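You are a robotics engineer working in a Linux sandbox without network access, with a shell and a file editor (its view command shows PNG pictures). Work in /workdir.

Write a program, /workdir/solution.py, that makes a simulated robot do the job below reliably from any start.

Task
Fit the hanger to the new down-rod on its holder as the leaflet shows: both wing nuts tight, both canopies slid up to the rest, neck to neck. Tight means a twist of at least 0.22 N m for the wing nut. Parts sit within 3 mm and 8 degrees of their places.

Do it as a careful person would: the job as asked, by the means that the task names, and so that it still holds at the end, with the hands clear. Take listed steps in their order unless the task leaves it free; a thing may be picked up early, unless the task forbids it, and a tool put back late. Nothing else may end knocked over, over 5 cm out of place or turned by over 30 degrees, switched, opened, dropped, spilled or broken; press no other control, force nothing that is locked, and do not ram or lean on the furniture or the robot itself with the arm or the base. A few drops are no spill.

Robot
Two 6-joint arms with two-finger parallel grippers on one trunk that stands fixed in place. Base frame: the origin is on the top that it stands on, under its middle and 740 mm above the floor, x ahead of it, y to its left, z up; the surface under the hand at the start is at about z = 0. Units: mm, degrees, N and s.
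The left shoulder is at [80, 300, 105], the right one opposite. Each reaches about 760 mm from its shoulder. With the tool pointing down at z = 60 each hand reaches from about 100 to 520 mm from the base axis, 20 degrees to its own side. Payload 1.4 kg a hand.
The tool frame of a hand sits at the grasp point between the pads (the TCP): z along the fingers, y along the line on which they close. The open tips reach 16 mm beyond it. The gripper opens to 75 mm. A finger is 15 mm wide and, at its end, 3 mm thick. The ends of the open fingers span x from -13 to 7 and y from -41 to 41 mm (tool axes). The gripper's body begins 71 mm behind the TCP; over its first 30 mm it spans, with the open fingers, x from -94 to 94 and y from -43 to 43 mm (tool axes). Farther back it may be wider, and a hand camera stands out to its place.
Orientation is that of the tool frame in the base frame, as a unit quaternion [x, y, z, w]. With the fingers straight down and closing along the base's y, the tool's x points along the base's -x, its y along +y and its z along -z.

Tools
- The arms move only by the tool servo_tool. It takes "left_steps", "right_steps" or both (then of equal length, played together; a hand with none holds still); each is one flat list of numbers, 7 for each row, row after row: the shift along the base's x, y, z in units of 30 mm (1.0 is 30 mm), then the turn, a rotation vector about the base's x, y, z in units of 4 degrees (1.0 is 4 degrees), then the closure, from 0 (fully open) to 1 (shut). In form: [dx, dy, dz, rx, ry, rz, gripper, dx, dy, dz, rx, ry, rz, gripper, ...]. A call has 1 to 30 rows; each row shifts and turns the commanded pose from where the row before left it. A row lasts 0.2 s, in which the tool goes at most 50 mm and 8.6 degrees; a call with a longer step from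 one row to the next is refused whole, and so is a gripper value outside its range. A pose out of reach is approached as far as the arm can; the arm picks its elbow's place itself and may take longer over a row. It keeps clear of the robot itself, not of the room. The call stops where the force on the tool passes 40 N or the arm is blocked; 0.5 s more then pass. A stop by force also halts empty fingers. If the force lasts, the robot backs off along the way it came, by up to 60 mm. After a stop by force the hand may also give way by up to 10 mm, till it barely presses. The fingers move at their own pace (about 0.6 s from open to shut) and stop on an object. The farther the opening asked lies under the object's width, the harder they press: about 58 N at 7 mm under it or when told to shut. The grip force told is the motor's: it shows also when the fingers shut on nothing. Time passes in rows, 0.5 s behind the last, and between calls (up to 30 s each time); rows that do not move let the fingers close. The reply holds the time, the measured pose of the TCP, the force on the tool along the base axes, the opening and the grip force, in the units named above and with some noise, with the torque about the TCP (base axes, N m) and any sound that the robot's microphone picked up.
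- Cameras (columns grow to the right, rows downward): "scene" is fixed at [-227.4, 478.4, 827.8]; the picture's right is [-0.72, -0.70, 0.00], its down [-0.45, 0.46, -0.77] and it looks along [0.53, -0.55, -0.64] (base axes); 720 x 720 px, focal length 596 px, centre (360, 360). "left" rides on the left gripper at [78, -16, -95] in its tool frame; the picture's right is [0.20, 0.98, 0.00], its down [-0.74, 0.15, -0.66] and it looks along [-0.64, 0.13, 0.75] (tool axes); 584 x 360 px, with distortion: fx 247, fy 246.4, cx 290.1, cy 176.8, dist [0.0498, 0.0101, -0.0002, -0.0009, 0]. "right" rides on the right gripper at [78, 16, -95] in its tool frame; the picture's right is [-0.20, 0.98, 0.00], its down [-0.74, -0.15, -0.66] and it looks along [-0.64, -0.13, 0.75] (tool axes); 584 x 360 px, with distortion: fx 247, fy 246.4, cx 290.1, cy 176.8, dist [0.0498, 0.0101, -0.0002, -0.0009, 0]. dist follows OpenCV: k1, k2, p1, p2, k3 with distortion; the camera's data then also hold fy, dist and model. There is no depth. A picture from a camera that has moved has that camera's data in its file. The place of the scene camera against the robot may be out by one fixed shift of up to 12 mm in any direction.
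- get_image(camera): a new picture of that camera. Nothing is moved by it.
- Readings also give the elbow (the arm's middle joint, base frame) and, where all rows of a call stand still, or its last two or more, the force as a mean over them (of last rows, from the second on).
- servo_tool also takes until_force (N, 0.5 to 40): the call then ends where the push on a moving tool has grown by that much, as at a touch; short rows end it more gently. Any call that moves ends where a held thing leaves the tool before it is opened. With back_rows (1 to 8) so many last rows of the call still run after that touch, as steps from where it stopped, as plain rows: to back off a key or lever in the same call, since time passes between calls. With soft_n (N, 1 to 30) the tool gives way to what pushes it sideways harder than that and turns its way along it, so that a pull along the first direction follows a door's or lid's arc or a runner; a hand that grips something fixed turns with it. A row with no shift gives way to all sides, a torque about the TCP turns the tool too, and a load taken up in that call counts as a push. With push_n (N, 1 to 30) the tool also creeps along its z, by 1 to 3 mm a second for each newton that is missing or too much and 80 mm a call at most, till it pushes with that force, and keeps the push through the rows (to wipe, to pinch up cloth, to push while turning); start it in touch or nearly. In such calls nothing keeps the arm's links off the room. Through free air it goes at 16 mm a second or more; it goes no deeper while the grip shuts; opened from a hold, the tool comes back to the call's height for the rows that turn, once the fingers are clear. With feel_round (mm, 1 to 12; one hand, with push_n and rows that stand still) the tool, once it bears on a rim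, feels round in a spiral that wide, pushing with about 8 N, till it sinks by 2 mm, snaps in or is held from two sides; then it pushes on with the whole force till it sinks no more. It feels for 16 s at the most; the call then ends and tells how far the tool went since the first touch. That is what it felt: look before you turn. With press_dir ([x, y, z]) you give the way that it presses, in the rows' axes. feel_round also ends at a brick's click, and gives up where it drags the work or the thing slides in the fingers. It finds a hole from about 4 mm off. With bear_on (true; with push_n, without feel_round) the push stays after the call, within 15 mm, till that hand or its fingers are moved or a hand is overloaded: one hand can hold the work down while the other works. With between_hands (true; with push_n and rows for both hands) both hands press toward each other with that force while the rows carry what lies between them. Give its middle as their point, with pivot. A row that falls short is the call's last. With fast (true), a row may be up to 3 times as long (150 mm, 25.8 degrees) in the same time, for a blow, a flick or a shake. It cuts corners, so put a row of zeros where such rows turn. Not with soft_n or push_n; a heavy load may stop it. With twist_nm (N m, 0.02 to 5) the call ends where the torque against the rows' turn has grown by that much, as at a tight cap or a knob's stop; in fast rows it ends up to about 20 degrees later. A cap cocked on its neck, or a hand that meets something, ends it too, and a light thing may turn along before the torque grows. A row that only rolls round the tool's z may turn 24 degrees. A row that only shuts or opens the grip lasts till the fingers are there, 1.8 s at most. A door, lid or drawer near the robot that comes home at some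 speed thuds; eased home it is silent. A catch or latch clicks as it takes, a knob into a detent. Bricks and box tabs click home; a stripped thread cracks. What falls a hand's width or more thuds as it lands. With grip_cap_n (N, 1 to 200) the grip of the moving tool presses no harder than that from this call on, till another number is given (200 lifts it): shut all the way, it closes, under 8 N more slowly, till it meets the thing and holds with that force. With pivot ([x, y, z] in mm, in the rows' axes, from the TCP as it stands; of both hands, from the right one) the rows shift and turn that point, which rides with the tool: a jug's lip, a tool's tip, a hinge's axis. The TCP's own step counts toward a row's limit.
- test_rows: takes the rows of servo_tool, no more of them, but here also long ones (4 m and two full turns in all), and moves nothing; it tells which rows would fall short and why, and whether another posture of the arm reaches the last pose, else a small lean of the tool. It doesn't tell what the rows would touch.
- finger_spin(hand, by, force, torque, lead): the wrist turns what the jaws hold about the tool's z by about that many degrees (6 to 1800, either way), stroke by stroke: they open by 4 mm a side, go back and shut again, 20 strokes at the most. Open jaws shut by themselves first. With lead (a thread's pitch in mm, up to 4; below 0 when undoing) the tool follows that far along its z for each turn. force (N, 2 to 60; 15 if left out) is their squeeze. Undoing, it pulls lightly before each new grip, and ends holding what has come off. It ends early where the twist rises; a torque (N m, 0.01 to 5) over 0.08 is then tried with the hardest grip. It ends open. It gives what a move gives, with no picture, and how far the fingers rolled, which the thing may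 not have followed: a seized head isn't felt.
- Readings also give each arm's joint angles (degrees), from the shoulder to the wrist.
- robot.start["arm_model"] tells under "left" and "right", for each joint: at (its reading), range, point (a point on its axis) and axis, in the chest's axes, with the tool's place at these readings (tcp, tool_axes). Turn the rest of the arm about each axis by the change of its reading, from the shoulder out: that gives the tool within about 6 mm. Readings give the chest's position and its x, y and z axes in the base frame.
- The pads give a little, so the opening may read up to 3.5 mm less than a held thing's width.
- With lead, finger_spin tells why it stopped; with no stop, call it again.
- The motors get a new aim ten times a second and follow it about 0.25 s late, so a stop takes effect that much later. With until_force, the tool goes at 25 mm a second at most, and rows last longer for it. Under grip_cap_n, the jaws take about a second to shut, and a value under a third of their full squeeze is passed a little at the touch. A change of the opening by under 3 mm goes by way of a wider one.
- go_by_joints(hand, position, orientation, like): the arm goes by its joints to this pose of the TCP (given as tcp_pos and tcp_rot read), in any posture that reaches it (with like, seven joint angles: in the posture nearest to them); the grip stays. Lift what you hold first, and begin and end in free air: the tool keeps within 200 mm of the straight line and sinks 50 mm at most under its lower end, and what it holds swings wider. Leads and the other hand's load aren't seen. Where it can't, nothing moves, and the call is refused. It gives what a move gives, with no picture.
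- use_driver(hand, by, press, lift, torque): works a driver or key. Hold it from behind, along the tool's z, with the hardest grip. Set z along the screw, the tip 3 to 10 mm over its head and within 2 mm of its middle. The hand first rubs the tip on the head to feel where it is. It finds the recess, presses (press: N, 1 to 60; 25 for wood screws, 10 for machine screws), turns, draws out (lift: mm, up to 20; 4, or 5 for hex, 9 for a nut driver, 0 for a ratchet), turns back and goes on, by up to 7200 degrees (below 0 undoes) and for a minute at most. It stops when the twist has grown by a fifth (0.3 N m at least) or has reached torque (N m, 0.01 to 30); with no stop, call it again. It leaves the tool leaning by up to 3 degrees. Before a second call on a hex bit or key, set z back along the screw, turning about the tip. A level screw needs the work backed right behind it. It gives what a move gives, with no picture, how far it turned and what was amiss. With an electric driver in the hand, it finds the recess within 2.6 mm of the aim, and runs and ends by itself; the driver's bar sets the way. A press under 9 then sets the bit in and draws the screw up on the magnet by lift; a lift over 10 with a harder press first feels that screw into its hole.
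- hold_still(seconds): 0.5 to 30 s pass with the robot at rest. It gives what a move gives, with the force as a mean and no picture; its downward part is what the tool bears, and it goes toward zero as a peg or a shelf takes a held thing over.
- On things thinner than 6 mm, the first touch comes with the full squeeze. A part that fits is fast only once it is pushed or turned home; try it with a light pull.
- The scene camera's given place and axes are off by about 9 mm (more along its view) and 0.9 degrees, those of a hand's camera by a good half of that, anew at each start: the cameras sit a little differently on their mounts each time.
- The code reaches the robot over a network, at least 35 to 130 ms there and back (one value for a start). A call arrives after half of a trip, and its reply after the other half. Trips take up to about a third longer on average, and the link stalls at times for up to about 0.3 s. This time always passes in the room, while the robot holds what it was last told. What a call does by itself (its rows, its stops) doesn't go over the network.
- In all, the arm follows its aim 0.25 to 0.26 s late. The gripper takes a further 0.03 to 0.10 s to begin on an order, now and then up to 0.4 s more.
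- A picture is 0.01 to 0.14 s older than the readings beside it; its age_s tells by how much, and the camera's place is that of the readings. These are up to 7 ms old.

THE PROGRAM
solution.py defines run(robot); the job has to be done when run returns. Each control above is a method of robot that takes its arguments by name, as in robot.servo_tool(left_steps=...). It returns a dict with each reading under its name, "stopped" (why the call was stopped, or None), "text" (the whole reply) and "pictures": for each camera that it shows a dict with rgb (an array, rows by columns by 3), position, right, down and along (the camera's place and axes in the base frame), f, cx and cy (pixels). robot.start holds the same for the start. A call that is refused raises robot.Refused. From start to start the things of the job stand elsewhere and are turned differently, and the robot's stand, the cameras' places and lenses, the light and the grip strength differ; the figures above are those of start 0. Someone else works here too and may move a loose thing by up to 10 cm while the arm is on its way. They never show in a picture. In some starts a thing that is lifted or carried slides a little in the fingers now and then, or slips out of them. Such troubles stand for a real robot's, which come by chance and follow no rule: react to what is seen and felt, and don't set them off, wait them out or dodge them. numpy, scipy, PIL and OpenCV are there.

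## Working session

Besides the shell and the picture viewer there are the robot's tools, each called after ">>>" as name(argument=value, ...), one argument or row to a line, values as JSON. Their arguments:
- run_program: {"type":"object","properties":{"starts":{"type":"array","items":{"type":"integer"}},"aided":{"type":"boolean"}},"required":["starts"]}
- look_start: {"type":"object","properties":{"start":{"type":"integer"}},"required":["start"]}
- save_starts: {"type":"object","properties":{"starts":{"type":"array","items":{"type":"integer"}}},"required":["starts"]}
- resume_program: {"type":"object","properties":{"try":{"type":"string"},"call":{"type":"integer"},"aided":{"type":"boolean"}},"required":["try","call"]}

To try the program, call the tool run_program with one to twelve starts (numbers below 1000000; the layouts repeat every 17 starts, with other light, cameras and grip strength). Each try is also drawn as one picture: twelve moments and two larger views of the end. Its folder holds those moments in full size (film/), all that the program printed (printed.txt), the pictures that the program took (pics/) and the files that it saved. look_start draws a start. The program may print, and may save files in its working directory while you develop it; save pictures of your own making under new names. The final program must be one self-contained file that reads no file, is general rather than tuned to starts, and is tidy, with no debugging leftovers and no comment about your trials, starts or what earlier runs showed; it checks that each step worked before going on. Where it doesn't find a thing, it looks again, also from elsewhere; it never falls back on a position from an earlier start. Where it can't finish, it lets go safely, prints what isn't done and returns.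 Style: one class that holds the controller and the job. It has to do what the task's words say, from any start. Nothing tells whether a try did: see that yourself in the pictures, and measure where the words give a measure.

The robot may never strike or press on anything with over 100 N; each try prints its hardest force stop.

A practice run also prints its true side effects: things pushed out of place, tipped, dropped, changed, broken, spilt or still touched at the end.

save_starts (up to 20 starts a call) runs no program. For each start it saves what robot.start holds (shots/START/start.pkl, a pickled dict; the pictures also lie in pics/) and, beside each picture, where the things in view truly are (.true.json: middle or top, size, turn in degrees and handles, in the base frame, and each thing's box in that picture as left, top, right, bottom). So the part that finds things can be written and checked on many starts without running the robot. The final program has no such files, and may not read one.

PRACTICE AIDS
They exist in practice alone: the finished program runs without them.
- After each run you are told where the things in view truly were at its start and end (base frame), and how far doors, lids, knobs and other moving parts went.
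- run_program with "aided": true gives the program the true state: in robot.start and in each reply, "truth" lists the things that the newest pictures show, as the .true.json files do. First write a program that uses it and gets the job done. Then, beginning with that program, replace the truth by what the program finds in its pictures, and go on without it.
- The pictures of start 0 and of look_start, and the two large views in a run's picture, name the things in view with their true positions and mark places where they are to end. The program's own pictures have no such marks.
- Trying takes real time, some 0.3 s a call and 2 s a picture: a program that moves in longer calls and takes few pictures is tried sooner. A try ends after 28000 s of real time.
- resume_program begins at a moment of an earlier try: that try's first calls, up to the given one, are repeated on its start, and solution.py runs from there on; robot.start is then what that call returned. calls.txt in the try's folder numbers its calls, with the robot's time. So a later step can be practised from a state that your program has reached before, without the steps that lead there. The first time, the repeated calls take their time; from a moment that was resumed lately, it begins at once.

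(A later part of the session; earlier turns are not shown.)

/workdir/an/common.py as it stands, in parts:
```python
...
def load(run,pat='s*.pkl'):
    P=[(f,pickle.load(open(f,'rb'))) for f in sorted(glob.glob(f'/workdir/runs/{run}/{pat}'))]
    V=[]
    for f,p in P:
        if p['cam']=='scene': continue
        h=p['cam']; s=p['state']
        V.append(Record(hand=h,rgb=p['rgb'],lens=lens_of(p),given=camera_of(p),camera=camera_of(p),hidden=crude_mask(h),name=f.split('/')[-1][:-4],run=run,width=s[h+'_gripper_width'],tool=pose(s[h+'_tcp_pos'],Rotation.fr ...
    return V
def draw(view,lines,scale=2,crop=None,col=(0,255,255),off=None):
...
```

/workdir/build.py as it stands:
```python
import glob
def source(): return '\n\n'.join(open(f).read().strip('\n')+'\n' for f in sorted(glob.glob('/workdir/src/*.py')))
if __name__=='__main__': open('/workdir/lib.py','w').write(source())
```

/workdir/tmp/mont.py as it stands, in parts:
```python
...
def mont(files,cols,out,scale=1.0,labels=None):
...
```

```bash
cd /workdir; cat an/fixfit.py; cat an/fixfit2.py; cat tmp/mont.py; cat kin.py; cat solution.py; ls shots/13; cat shots/13/pics/*scene*.true.json | head -80
```

```text
from common import *
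def pocket(y,y0,y1,d):
    w,h=d['hw'],d['hh']; rect=np.array([[w,y],[w,y1],[-w,y1],[-w,y],[-w,y0],[w,y0]]); hexa=circle(d['paf']/np.sqrt(3),6)+[0,y]; mid=hexa*0+[0,y]
    return loft([ring(mid,0),ring(rect,0),ring(rect,h),ring(hexa,h),ring(hexa,h-d['pd']),ring(mid,h-d['pd'])],WOOD)
def shapes(d):
    w=d['hw']; s=d['sp']
    holder=joined(pocket(0,-s/2,d['hy1'],d),pocket(-s,d['hy0'],-s/2,d),box(-w,w,d['ry1'],d['hy0'],0,d['hb']),box(-w,w,d['ry0'],d['ry1'],0,d['rh']),
        *[box(*sorted((k*d['ci'],k*d['co'])),d['ry0'],d['ry1'],d['rh'],d['ch']) for k in(-1,1)])
    tray=joined(box(-d['tx'],d['tx'],-d['ty'],d['ty'],0,d['th']),
        *[box(d['rx0'],d['rx1'],k*d['rby']-d['rbw'],k*d['rby']+d['rbw'],d['th'],d['rbh']) for k in(-1,1)],
        *[placed(tube(d['gro'],d['gri'],d['th'],d['grh'],WOOD,16),pose((d['grx'],k*d['gry'],0))) for k in(-1,1)])
    rack=joined(box(-d['sw'],d['sw'],-d['sl'],d['sl'],0,d['sh']),*[box(-d['sx'],d['sx'],k*y-d['st'],k*y+d['st'],0,d['sz']) for k in(-1,1) for y in (d['s1'],d['s2'])])
    cradle=joined(box(-d['cw'],d['cw'],-d['cy'],d['cy'],0,d['cz']),*[box(-d['cx'],d['cx'],k*d['cy']-d['ct'],k*d['cy']+d['ct'],0,d['cb']) for k in(-1,1)],
        *[box(*sorted((j*d['cxi'],j*d['cx'])),k*d['cy']-d['ct'],k*d['cy']+d['ct'],d['cb'],d['cc']) for k in(-1,1) for j in(-1,1)])
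    board=joined(box(0,d['bt'],-d['by'],d['by'],0,d['bh']),*[placed(lathe([(0,0),(d['pr'],0),(d['pr'],d['pl']),(0,d['pl'])],WOOD,16),pose((0,k*d['py'],d['pz']),turn(Y,-d['pa']))) for k in(-1,1)])
    return dict(holder=holder,tray=tray,rack=rack,cradle=cradle,board=board)
D=dict(hw=25,hh=42,paf=15,pd=6,sp=63,hy1=24,hy0=-89,hb=8,ry1=-203,ry0=-216,rh=45,ci=11,co=21,ch=57,
 tx=118,ty=74,th=8,rx0=-108,rx1=-76,rby=37.5,rbw=3.5,rbh=18,gro=12,gri=9,grh=12,grx=93,gry=37.5,
 sw=7.5,sl=126,sh=3,sx=16,st=3.5,sz=12,s1=47.5,s2=92.5,cw=8,cy=95,cz=3,cx=19,ct=8,cb=8,cxi=11,cc=16,bt=12,by=85,bh=100,pr=9,pl=55,py=45,pz=55,pa=80)
PL=dict(holder=[454,322,0],tray=[402,478,0],rack=[327,236,0],cradle=[306,-88,0],board=[530,-208,0])
def frame(p): return pose((p[0],p[1],0),turn(Z,p[2]))
NK=6+6+6+6+6+3
def cam_of(v,x):
    q=v.q+x[:6]+x[6:12]*v.g+x[18:24]*(v.q-[0,20,90,60,0,0])/57.3
    fr=link_frames(v.hand,q); t=fr[-1]@v.mount@pose(x[12:15],turn(x[15:18]))
    t[:3,3]+=x[30]*fr[1][:3,2]+x[31]*fr[2][:3,2]+x[32]*fr[3][:3,2]
    return turned(shifted(t,x[24:27]),turn(x[27:30]),SHOULDER[v.hand])
def prepare(V,start):
    s=pickle.load(open(start,'rb')) if start else None
    for h in HANDS:
        Ms=np.array([inverse(v.tool)@v.given for v in V if v.hand==h]); M=pose(np.median(Ms[:,:3,3],0),Rotation.from_matrix(Ms[:,:3,:3]).mean().as_matrix())
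        for v in V:
            if v.hand==h: v.mount=M; v.q=joints_for(h,v.given@inverse(M)); v.g=gravity_torques(link_frames(h,v.q))
if __name__=='__main__':
    from scipy.optimize import least_squares
    V=load('005_start13'); prepare(V,None); P=pickle.load(open('/workdir/an/P13.pkl','rb')); K={}
    pri=np.r_[[4]*6,[.2]*6,[5]*3,[.5]*3,[1e-3]*15]
    for h in HANDS:
        vs=[(v,camera_of(p)) for v,p in zip(V,P) if v.hand==h and p['ok']]
        f=least_squares(lambda x:np.r_[np.concatenate([difference(cam_of(v,np.r_[x,np.zeros(15)]),c)/[2,2,2,.3,.3,.3] for v,c in vs]),x/pri[:18]],np.zeros(18),loss='soft_l1',x_scale=pri[:18]); K[h]=np.r_[f.x,np.zeros(15)]; print(h,f.x,np.median(np.abs(f.fun)))
    pickle.dump(K,open('/workdir/an/K13.pk','wb'))
    V=load('006_start13'); prepare(V,None); S=shapes(D); world=joined(*[placed(S[k],frame(PL[k])) for k in S]); ims=[]
    for v in V:
        if v.name in('s008','s016','s020','s023','s039','s049'):
            v.camera=cam_of(v,K[v.hand]); t=time.time(); l=outline(v,world,np.eye(4)); find_edges(v,l,5); print(time.time()-t,len(l.pixels)); ims.append(draw(v,[l],1.3,(30,0,554,250)))
    mont(ims,2,'/workdir/tmp/a.png')
from fixfit import *
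import fixfit
def solve(V,K,D,PL,reaches,pri,free_d=True,free_pl=True,dsig=3.,verbose=True):
    names=list(D); keys=sorted({v.key for v in V}); D0=dict(D); fx=list(PL)
    nk=len(keys)*NK; n=nk+3*len(fx)+len(names)
    for reach in reaches:
        def world(D,PL): S=shapes(D); return joined(*[placed(S[k],frame(PL[k])) for k in fx])
        W=world(D,PL); dW=[]
        for k in fx:
            for j in range(3):
                p={a:list(b) for a,b in PL.items()}; p[k][j]+=.01; dW.append((world(D,p).edges-W.edges)/.01)
        for a in names: dW.append((world({**D,a:D[a]+.01},PL).edges-W.edges)/.01 if free_d else 0*W.edges)
        dW=np.array(dW); Js=[];rs=[];ws=[];vi=[]
        for i,v in enumerate(V):
            x=K[v.key]; v.camera=cam_of(v,x); l=outline(v,W,np.eye(4),spacing=4); v.line=l
            if l is None: continue
            off,w=find_edges(v,l,reach); v.off,v.w=off,w
            J=edge_jacobian(v,l,l.points,v.camera[:3,3]); v.J=J
            dc=np.array([difference(cam_of(v,x+.01*e),v.camera)/.01 if p>.002 else np.zeros(6) for e,p in zip(np.eye(NK),pri)])
            A=np.zeros((len(off),n)); k=keys.index(v.key)*NK; A[:,k:k+NK]=-J@dc.T
            dp=dW[:,l.edge,0]*(1-l.share[:,None])+dW[:,l.edge,1]*l.share[:,None]
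            A[:,nk:]=np.einsum('pnk,nk->np',dp,J[:,:3])
            Js.append(A);rs.append(off);ws.append(w)
        A=np.concatenate(Js);r=np.concatenate(rs);w0=np.concatenate(ws)
        sig=np.r_[np.tile(pri,len(keys)),np.tile([10,10,1. if free_pl else 1e-3],len(fx)),[dsig]*len(names)]
        cur=np.r_[np.concatenate([K[k] for k in keys]),np.array([[0,0,PL[k][2]] for k in fx]).ravel(),[D[a]-D0[a] for a in names]]
        dx=np.zeros(n)
        for it in range(6):
            e=r-A@dx; s=max(.3,reach/2.5*.7**it); w=w0/(1+(e/s)**2)**2/max(2,reach/2)**2
            H=(A*w[:,None]).T@A+np.diag(1/sig**2); dx=np.linalg.solve(H,A.T@(w*r)-cur/sig**2)
        for j,k in enumerate(keys): K[k]=K[k]+dx[j*NK:(j+1)*NK]
        for j,k in enumerate(fx): PL[k]=list(np.array(PL[k])+dx[nk+3*j:nk+3*j+3])
        for j,a in enumerate(names): D[a]+=dx[nk+3*len(fx)+j]
        e=r-A@dx; g=w0>.5
        if verbose: print('reach',reach,'n',g.sum(),'med',np.median(np.abs(e[g])).round(3),'in.5',(np.abs(e[g])<.5).mean().round(2),flush=True)
    return np.sqrt(np.diag(np.linalg.inv(H)))
def show(K,D,PL):
    for k in K: x=K[k]; print(k,'off',x[:6],'g',x[6:12].round(3)*10,'mount',x[12:18],'scale',x[18:24],'base',x[24:30],'len',x[30:])
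    print({k:np.round(v,2).tolist() for k,v in PL.items()}); print({k:round(float(v),1) for k,v in D.items()})
PRI=np.r_[[4]*6,[.2]*6,[5]*3,[.5]*3,[1e-3]*15]
if __name__=='__main__':
    V=load('006_start13')[7:]; V=[v for v in V if v.width>70]; V5=load('005_start13')[::2]; prepare(V,None); prepare(V5,None); V+=V5
    K0=pickle.load(open('K13.pk','rb')); K={('13',h):K0[h] for h in HANDS}
    for v in V: v.key=('13',v.hand)
    D.update(by=100,bh=80,py=50); PL['board']=[530,-225,0]
    solve(V,K,D,PL,[20,16,12,10],PRI,False,False); solve(V,K,D,PL,[10,8,6,5,4,3,3,2,2],PRI,True,False); show(K,D,PL)
    pickle.dump((K,D,PL),open('fit1.pk','wb'))
    mont([draw(v,[v.line],1.3,(30,0,554,250)) for v in V[:40] if v.name in('s008','s016','s020','s023','s039','s049')],2,'/workdir/tmp/a.png')
import cv2,sys,numpy as np
def mont(files,cols,out,scale=1.0,labels=None):
    ims=[cv2.imread(f) if isinstance(f,str) else f for f in files]
    ims=[cv2.resize(i,None,fx=scale,fy=scale,interpolation=cv2.INTER_AREA if scale<1 else cv2.INTER_CUBIC) for i in ims]
    h=max(i.shape[0] for i in ims);w=max(i.shape[1] for i in ims)
    rows=(len(ims)+cols-1)//cols
    M=np.zeros((rows*h,cols*w,3),np.uint8)
    for k,i in enumerate(ims):
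        M[k//cols*h:k//cols*h+i.shape[0],k%cols*w:k%cols*w+i.shape[1]]=i
        l=labels[k] if labels else (files[k][-30:] if isinstance(files[k],str) else str(k))
        cv2.putText(M,l,(k%cols*w+3,k//cols*h+14),0,0.45,(0,0,255),1)
    cv2.imwrite(out,M)
if __name__=='__main__':
    mont(sys.argv[4:],int(sys.argv[2]),sys.argv[1],float(sys.argv[3]))
import numpy as np
from scipy.spatial.transform import Rotation as Rot
DOWN=Rot.from_quat([0,1,0,0]).as_matrix()
def rx(a): return Rot.from_euler('x',a,degrees=True).as_matrix()
def ry(a): return Rot.from_euler('y',a,degrees=True).as_matrix()
def rz(a): return Rot.from_euler('z',a,degrees=True).as_matrix()
BASE={'left':np.array([60.,300,105]),'right':np.array([60.,-300,105])}
LO=np.array([-148,-88,2,-88,2,-118.]);HI=np.array([173,118,175,88,178,118.])
def ik(h,p,R):
    """angles in the right arm's sign convention; None if too far"""
    w=np.asarray(p)-R@np.array([44.,0,166.7])-BASE[h]
    a=np.arctan2(w[1],w[0])
    L=rz(-np.degrees(a))@R
    z=L[:,2]
    pitch=np.arctan2(z[0],z[2])%(2*np.pi)
    side=np.degrees(np.arcsin(np.clip(z[1],-1,1)))
    r=np.hypot(w[0],w[1])-20-73.6*np.sin(pitch); hh=w[2]-73.6*np.cos(pitch)
    d=np.hypot(r,hh); l1,l2=264.,252.24
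    c=(d*d-l1*l1-l2*l2)/(2*l1*l2)
    if abs(c)>1: return None
    e=np.arccos(c)
    q2=np.degrees(np.arctan2(r,hh)-np.arctan2(l2*np.sin(e),l1+l2*np.cos(e)))
    q3=np.degrees(e)+13.76
    q4=np.degrees(pitch)-q2-q3
    M=(ry(np.degrees(pitch))@rx(-side)).T@L
    q6=np.degrees(np.arctan2(M[1,0],M[0,0]))
    return np.array([np.degrees(a),q2,q3,q4,90-side,q6])
def margin(h,p,R):
    q=ik(h,p,R)
    if q is None: return -99
    return min((q-LO).min(),(HI-q).min(),q[2]-13.76-5)
if __name__=='__main__':
    import pickle
    for s in (0,1,3):
        d=pickle.load(open(f'shots/{s}/start.pkl','rb'))
        for h in BASE:
            print(h,ik(h,d[h+'_tcp_pos'],Rot.from_quat(d[h+'_tcp_rot']).as_matrix()).round(1),d[h+'_joint angles'])
    for tilt in (-30,-15,0,15,30,45,60,90):
        print('tilt',tilt)
        for z in (10,50,100,150,200,250,300):
            ok=[r for r in range(0,800,5) if margin('right',[60+r,-300,z],ry(-tilt)@DOWN)>2]
            print('   z',z,(ok[0],ok[-1]) if ok else None,end='')
        print()
import sys; sys.path.insert(0,'/workdir')
from dev import *
np.set_printoptions(linewidth=200,suppress=True,precision=2)
def run(robot):
    D=Dev(robot); h='right'; rng=np.random.default_rng(0)
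    R=ry(-10)@DOWN; p0=np.array([440,-300,120.])
    D.move(h,p0,R,still=3)
    def raw(rows,**kw):
        D.r=robot.servo_tool(right_steps=[float(x) for r in rows for x in list(np.array(r[:3])/30)+list(np.array(r[3:6] if len(r)>3 else [0,0,0])/4)+[0]],**kw); return D.pose(h)[0]
    a=np.array([raw([[0,0,0]]) for i in range(12)])-p0; print('zero rows',a.T)
    a=np.array([raw([[0,0,0]]*5) for i in range(8)])-p0; print('5 zero rows',a.T)
    a=np.array([raw([[0.01,0,0]]) for i in range(12)])-p0; print('tiny rows',a.T)
    a=np.array([raw([[0,0.2,0]]) for i in range(20)])-p0; print('0.2 y rows',a.T)
    a=np.array([raw([[-0.2,0,0]]) for i in range(20)])-p0; print('-0.2 x rows',a.T)
    for gain in (0.5,1.0):
        E=[]
        for t in range(4):
            goal=p0+rng.uniform(-15,15,3); p=raw([(goal-D.pose(h)[0])/3]*3+[[0,0,0]]); e=[np.linalg.norm(goal-p)]
            for i in range(8): p=raw([(goal-p)*gain]); e.append(np.linalg.norm(goal-p))
            E.append(e)
        print('gain',gain,np.array(E))
    a=[]
    for i in range(10):
        raw([[0,0,3]]*5); a.append(raw([[0,0,-1.5]]*10+[[0,0,0]]*2))
    print('repeat down',(np.array(a)-np.mean(a,0)).T)
    print(D.r['text'])
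pics
start.pkl
{"time_s": 0.0, "things": [{"name": "hanger bolt", "centre": [335.0, 592.0, 21.0], "size": [13.0, 15.0, 42.0], "yaw": -154.0, "tilt": 0, "foot_top_z": [0.0, 42.0], "box": [144, 196, 156, 217]}, {"name": "hanger bolt", "centre": [379.0, 600.0, 21.0], "size": [13.0, 15.0, 42.0], "yaw": 4.0, "tilt": 0, "foot_top_z": [0.0, 42.0], "box": [163, 181, 175, 202]}, {"name": "hanger strap", "centre": [322.0, 300.0, 14.0], "size": [94.0, 26.0, 3.0], "yaw": -102.0, "tilt": 0, "foot_top_z": [12.0, 15.0], "box": [226, 290, 266, 339]}, {"name": "new down-rod", "centre": [193.0, -51.0, 9.0], "size": [300.0, 19.0, 19.0], "yaw": -57.0, "tilt": 0, "foot_top_z": [0.0, 19.0], "box": [219, 494, 439, 564]}, {"name": "rubber reel", "centre": [226.0, 141.0, 9.0], "size": [40.0, 40.0, 18.0], "yaw": 158.0, "tilt": 0, "foot_top_z": [0.0, 18.0], "box": [245, 403, 273, 433]}, {"name": "hanger strap", "centre": [363.0, 108.0, 2.0], "size": [94.0, 26.0, 3.0], "yaw": -110.0, "tilt": 0, "foot_top_z": [0.0, 3.0], "box": [326, 353, 365, 409]}, {"name": "wide washer", "centre": [355.0, 493.0, 9.0], "size": [24.0, 24.0, 2.0], "yaw": -122.0, "tilt": 0, "foot_top_z": [8.0, 10.0], "box": [186, 231, 200, 242]}, {"name": "wide washer", "centre": [420.0, 432.0, 9.0], "size": [24.0, 24.0, 2.0], "yaw": -58.0, "tilt": 0, "foot_top_z": [8.0, 10.0], "box": [238, 232, 252, 243]}, {"name": "new canopy", "centre": [449.0, -34.0, 26.0], "size": [52.0, 80.0, 80.0], "yaw": 78.0, "tilt": 90, "foot_top_z": [0.0, 52.0], "box": [427, 368, 484, 420]}, {"name": "new canopy", "centre": [607.0, -209.0, 26.0], "size": [52.0, 80.0, 80.0], "yaw": -9.0, "tilt": 90, "foot_top_z": [0.0, 52.0], "box": [595, 381, 655, 433]}, {"name": "wing nut", "centre": [214.0, 378.0, 9.0], "size": [39.0, 15.0, 18.0], "yaw": -146.0, "tilt":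 0, "foot_top_z": [0.0, 18.0], "box": [155, 311, 167, 333]}, {"name": "wing nut", "centre": [174.0, 432.0, 9.0], "size": [39.0, 15.0, 18.0], "yaw": -78.0, "tilt": 0, "foot_top_z": [0.0, 18.0], "box": [111, 307, 130, 323]}, {"name": "yellow test lead", "centre": [287.0, 700.0, 3.0], "corners": [[375.0, 758.0, 7.0], [234.0, 735.0, 2.0], [231.0, 669.0, 2.0], [375.0, 642.0, 7.0]], "top_z": 7.0, "box": [59, 152, 155, 220]}, {"name": "yellow plug", "centre": [399.0, 642.0, 7.0], "size": [14.0, 13.0, 53.0], "yaw": -90.0, "tilt": 90, "foot_top_z": [0.0, 13.0], "box": [153, 171, 179, 187]}, {"name": "yellow plug", "centre": [399.0, 758.0, 7.0], "size": [14.0, 13.0, 53.0], "yaw": -90.0, "tilt": 90, "foot_top_z": [0.0, 13.0], "box": [119, 139, 144, 154]}, {"name": "black plug", "centre": [399.0, 817.0, 7.0], "size": [14.0, 13.0, 53.0], "yaw": -90.0, "tilt": 90, "foot_top_z": [0.0, 13.0], "box": [103, 123, 128, 138]}]}
```

View /workdir/start0/pics/000_scene.png

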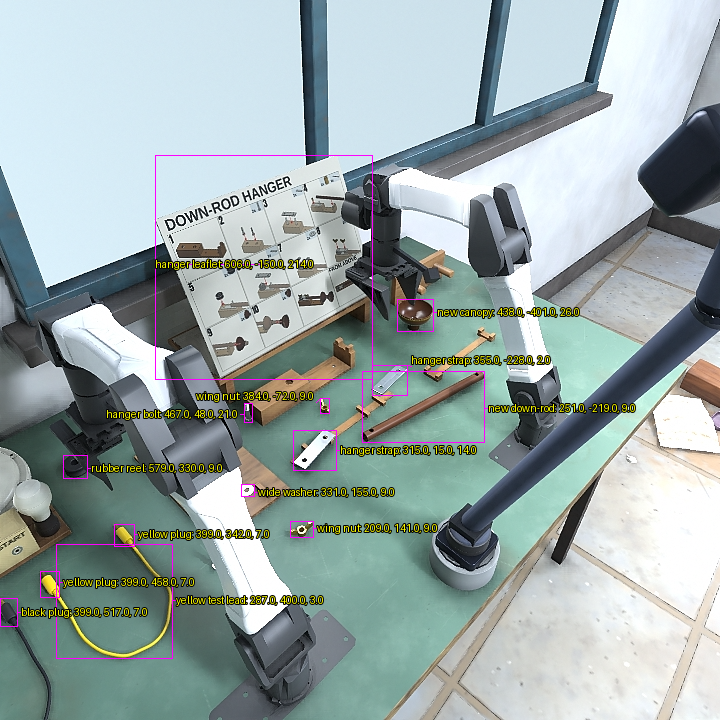

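```bash
cd /workdir; ls runs/003_start0 runs/004_start0 runs/002_start1 runs/006_start13 | head -80; python tmp/mont.py tmp/a.png 2 1.0 runs/006_start13/s008.png runs/006_start13/s012.png runs/006_start13/s016.png runs/006_start13/s021.png runs/006_start13/s025.png runs/006_start13/s044.png
```

```text
runs/002_start1:
pics

runs/003_start0:
calls.txt
film
film.png
pics
printed.txt
solution.py

runs/004_start0:
calls.txt
film
film.png
pics
printed.txt
s000.pkl
s000.png
s001.pkl
s001.png
s002.pkl
s002.png
s003.pkl
s003.png
s004.pkl
s004.png
s005.pkl
s005.png
s006.pkl
s006.png
s007.pkl
s007.png
s008.pkl
s008.png
s009.pkl
s009.png
s010.pkl
s010.png
s011.pkl
s011.png
s012.pkl
s012.png
solution.py

runs/006_start13:
calls.txt
film
film.png
grip0.pkl
grip0.png
grip1.pkl
grip1.png
grip2.pkl
grip2.png
grip3.pkl
grip3.png
grip4.pkl
grip4.png
grip5.pkl
grip5.png
pics
printed.txt
s000.pkl
s000.png
s001.pkl
s001.png
s002.pkl
s002.png
s003.pkl
s003.png
s004.pkl
s004.png
s005.pkl
s005.png
s006.pkl
s006.png
s007.pkl
s007.png
s008.pkl
```

View /workdir/tmp/a.png

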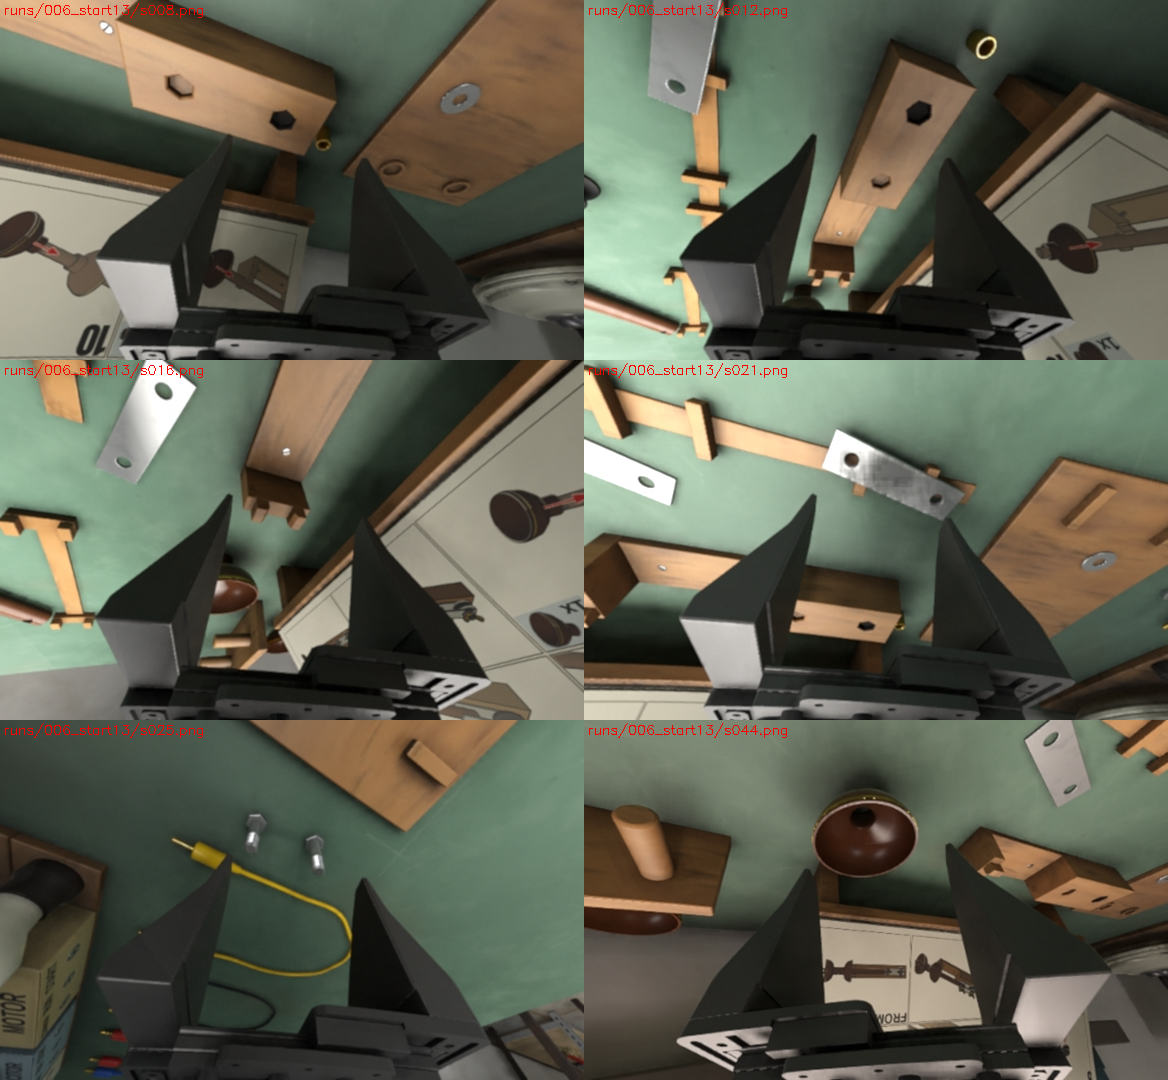

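```bash
cd /workdir; python tmp/mont.py tmp/a.png 4 0.5 runs/004_start0/s0*.png; ls tmp; cat runs/006_start13/printed.txt | tail -30
```

```text
a.png
b.png
c.png
d.png
mont.py
o1
plot.py
```

View /workdir/tmp/a.png

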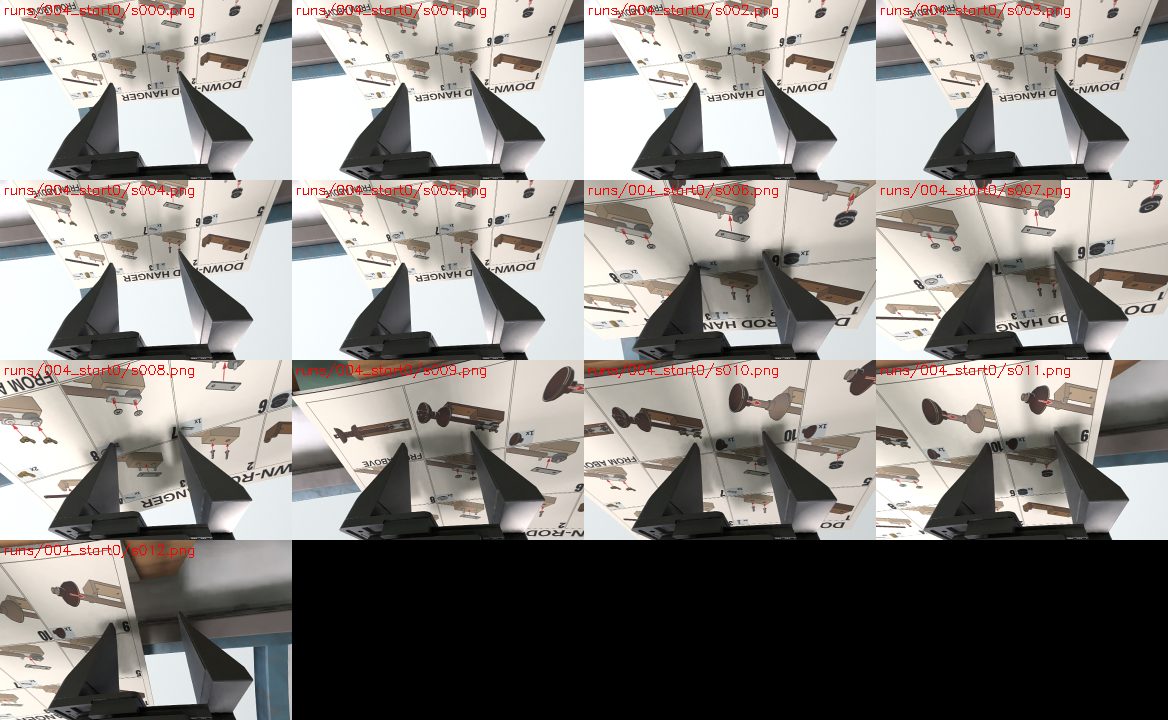

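```bash
cd /workdir; python - <<'E'
import cv2,sys
sys.path.insert(0,'tmp')
from mont import mont
def c(f,x0,y0,x1,y1):
    im=cv2.imread(f'runs/004_start0/{f}.png')[y0:y1,x0:x1]; return cv2.rotate(im,cv2.ROTATE_180)
mont([c('s009',40,0,584,190),c('s011',40,0,584,190),c('s006',20,0,564,190)],1,'tmp/a.png',1.8)
E
```

```text
(no output)
```

View /workdir/tmp/a.png

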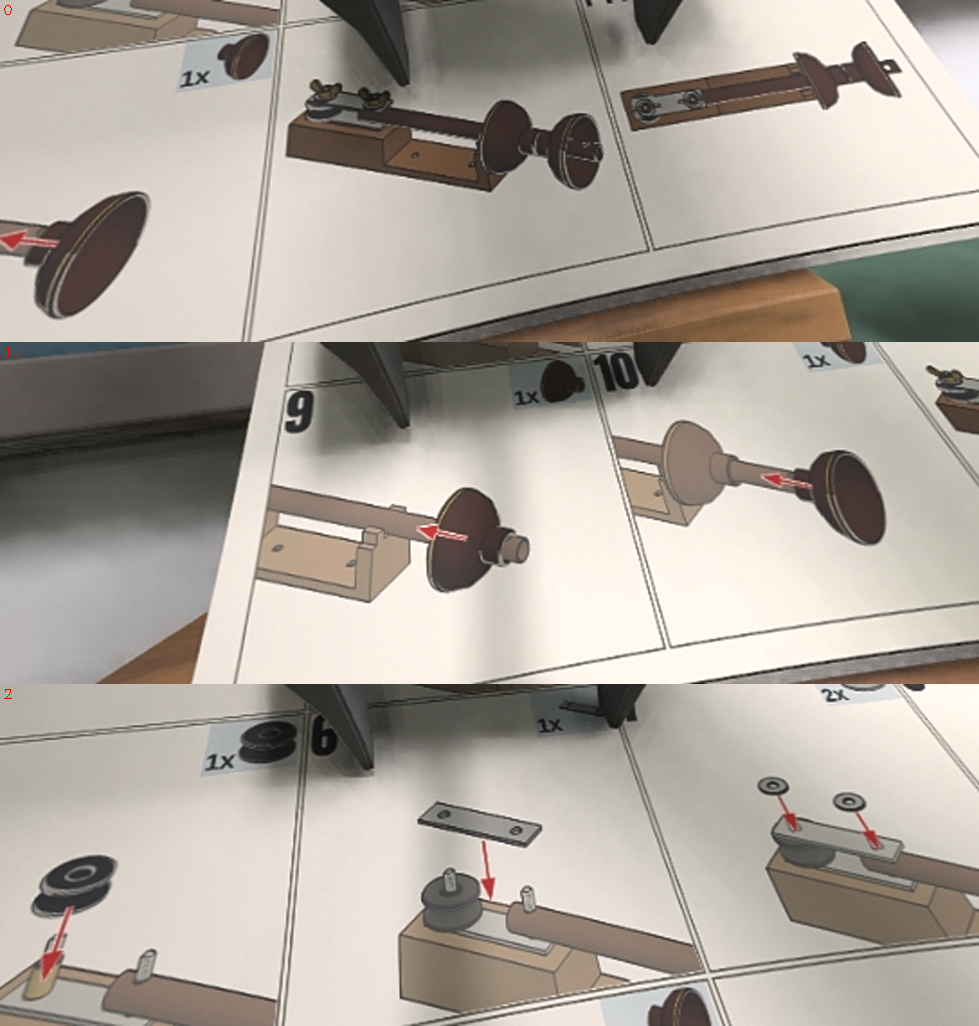

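```bash
cd /workdir; python tmp/mont.py tmp/a.png 2 1.0 runs/006_start13/grip0.png runs/006_start13/grip1.png runs/006_start13/grip3.png runs/006_start13/grip5.png runs/006_start13/s003.png runs/006_start13/s006.png; cat runs/006_start13/solution.py | head -60
```

```text
import sys; sys.path.insert(0,'/workdir')
from dev import *
def run(robot):
    D=Dev(robot)
    def ori(h,p,yaw,tilt,side=0):
        b=np.degrees(np.arctan2(p[1]-BASE[h][1],p[0]-60)); return rz(b)@ry(-tilt)@rx(side)@rz(yaw)@DOWN
    def go(h,p,yaw,tilt,side=0,name=None,g=None,shot=True):
        R=ori(h,p,yaw,tilt,side)
        if D.move(h,p,R,quiet=True,still=4,g=g) is None: return False
        if shot: D.shot(h,name)
        return True
    h='left'
    go(h,[250,450,130],0,5)
    # finger openings over bare mat
    for g in (0,.2,.4,.6,.8,1,0): go(h,[230,250,80],0,0,g=g)
    # step response
    log=[]
    for ax in range(3):
        for d in [1]*12+[-1]*20+[1]*8:
            p=D.cmd[h][0].copy(); p[ax]+=d; D.move(h,p,quiet=True); log.append((D.cmd[h],D.pose(h),D.r[h+'_contact_force']))
    for k in range(4):
        p=D.cmd[h][0]+[20*(-1)**k,20*(-1)**k,10*(-1)**k]; D.move(h,p,quiet=True); log.append((D.cmd[h],D.pose(h),0))
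        for j in range(4): D.r=robot.hold_still(seconds=0.5); log.append((D.cmd[h],D.pose(h),0))
    pickle.dump(log,open('steps.pk','wb'))
    go(h,[330,330,130],0,5,shot=False)
    for p,yaw,tilt in (([455,322,85],0,12),([455,260,85],0,12),([470,290,80],50,15),([470,290,80],-50,15),([440,290,85],-85,5),([440,290,85],85,5),([450,200,100],0,15),([455,130,100],0,15),([455,130,100],-60,15),([440,140,100],50,15),([400,110,85],0,10),([380,110,85],-25,0)):
        go(h,p,yaw,tilt)
    for p,yaw,tilt in (([330,160,60],0,0),([330,290,60],0,0),([330,440,55],0,0),([370,480,45],0,0),([345,590,75],0,0),([345,590,75],60,0),([330,575,75],-60,0),([225,385,50],0,0),([225,385,50],70,0),([230,160,50],0,0),([200,175,60],-40,30)):
        go(h,p,yaw,tilt)
    go(h,[300,300,150],0,15)
    h='right'
    for g in (0,.2,.4,.6,.8,1,0): go(h,[250,-320,90],0,0,g=g)
    for p,yaw,tilt in (([330,-180,70],0,0),([330,-10,70],0,10),([290,-170,60],30,0),([130,60,60],0,0),([300,-100,130],0,10),([420,-40,115],0,20),([380,-80,90],0,10),([380,-70,70],0,40),([400,-200,120],0,10),([430,-220,130],-20,20),([420,-260,150],30,25),([540,-215,200],0,45)):
        go(h,p,yaw,tilt)
    go(h,[350,-200,170],0,20,shot=False)
    # look at the other gripper
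    D.move('right',[280,-70,100],DOWN,quiet=True)
    D.move('left',[280,200,120],rz(-90)@ry(-35)@DOWN,quiet=True)
    D.move('left',[280,120,130],rz(-90)@ry(-35)@DOWN,quiet=True,still=3)
    for k,(yaw,g) in enumerate(((0,0),(0,1),(90,1),(90,0),(45,.6),(140,0))):
        D.move('right',[280,-70,100],rz(yaw)@DOWN,g=g,quiet=True,still=4); D.shot('left','grip%d'%k)
    D.shot('scene')
```

View /workdir/tmp/a.png

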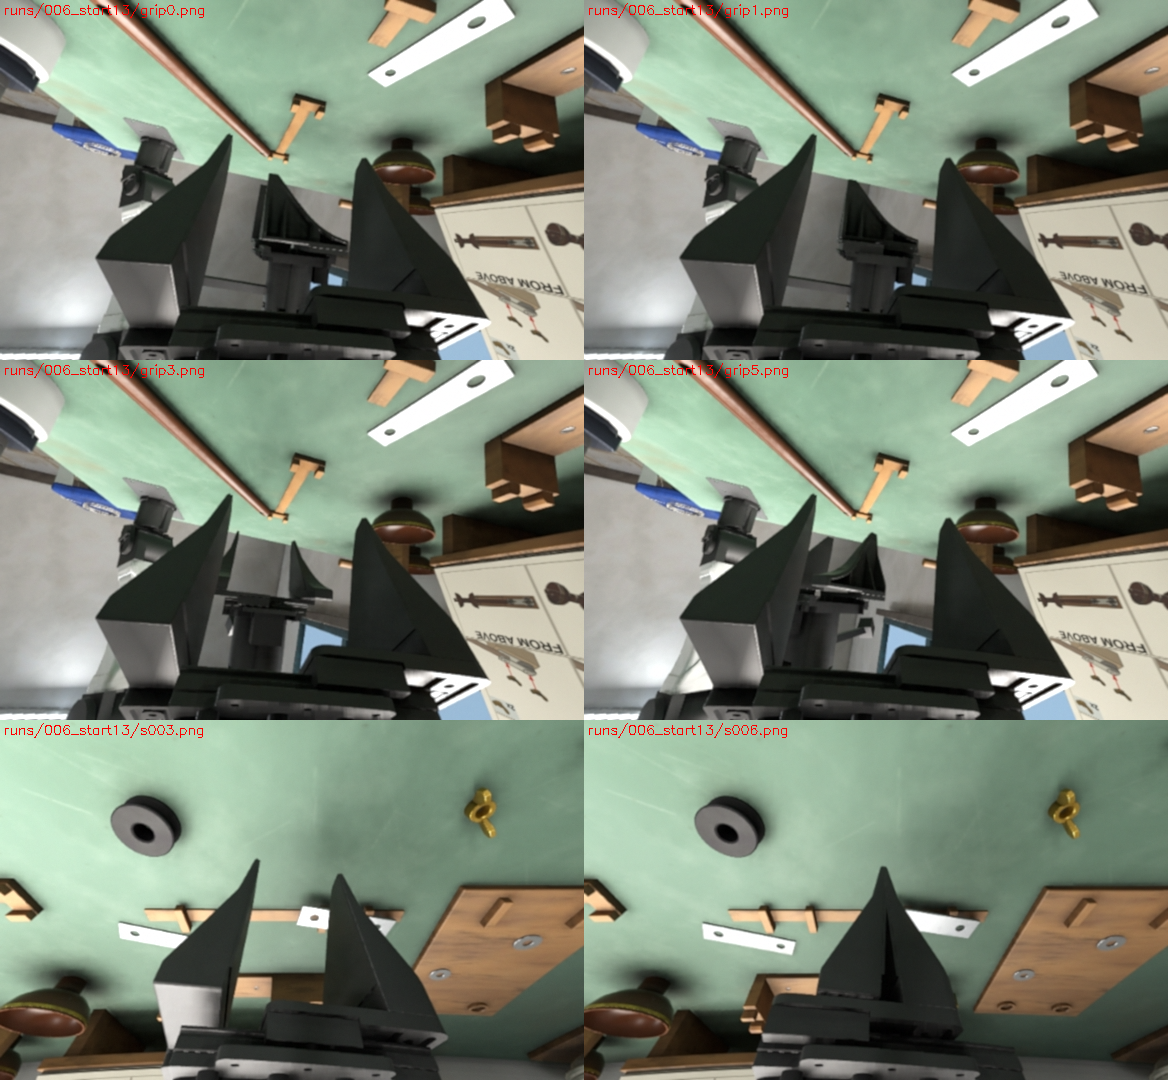

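```bash
cd /workdir; cat > an/fing0.py <<'E'
from common import *
V={v.name:v for v in load('006_start13')}
def gam(im,g=0.5): return (255*(im/255.)**g).astype(np.uint8)
ims=[]
for n,crop in (('s001',(190,115,270,215)),('s001',(325,135,405,235)),('s006',(260,130,340,230))):
    ims.append(gam(draw(V[n],[],4.5,crop)))
G={v.name:v for v in load('006_start13','grip*.pkl')}
for n,crop in (('grip1',(245,165,345,285)),('grip2',(230,165,330,285)),('grip3',(230,165,340,285))):
    ims.append(gam(draw(G[n],[],3.6,crop),.45))
mont(ims,3,'/workdir/tmp/a.png')
E
cd an; python fing0.py
```

```text
(no output)
```

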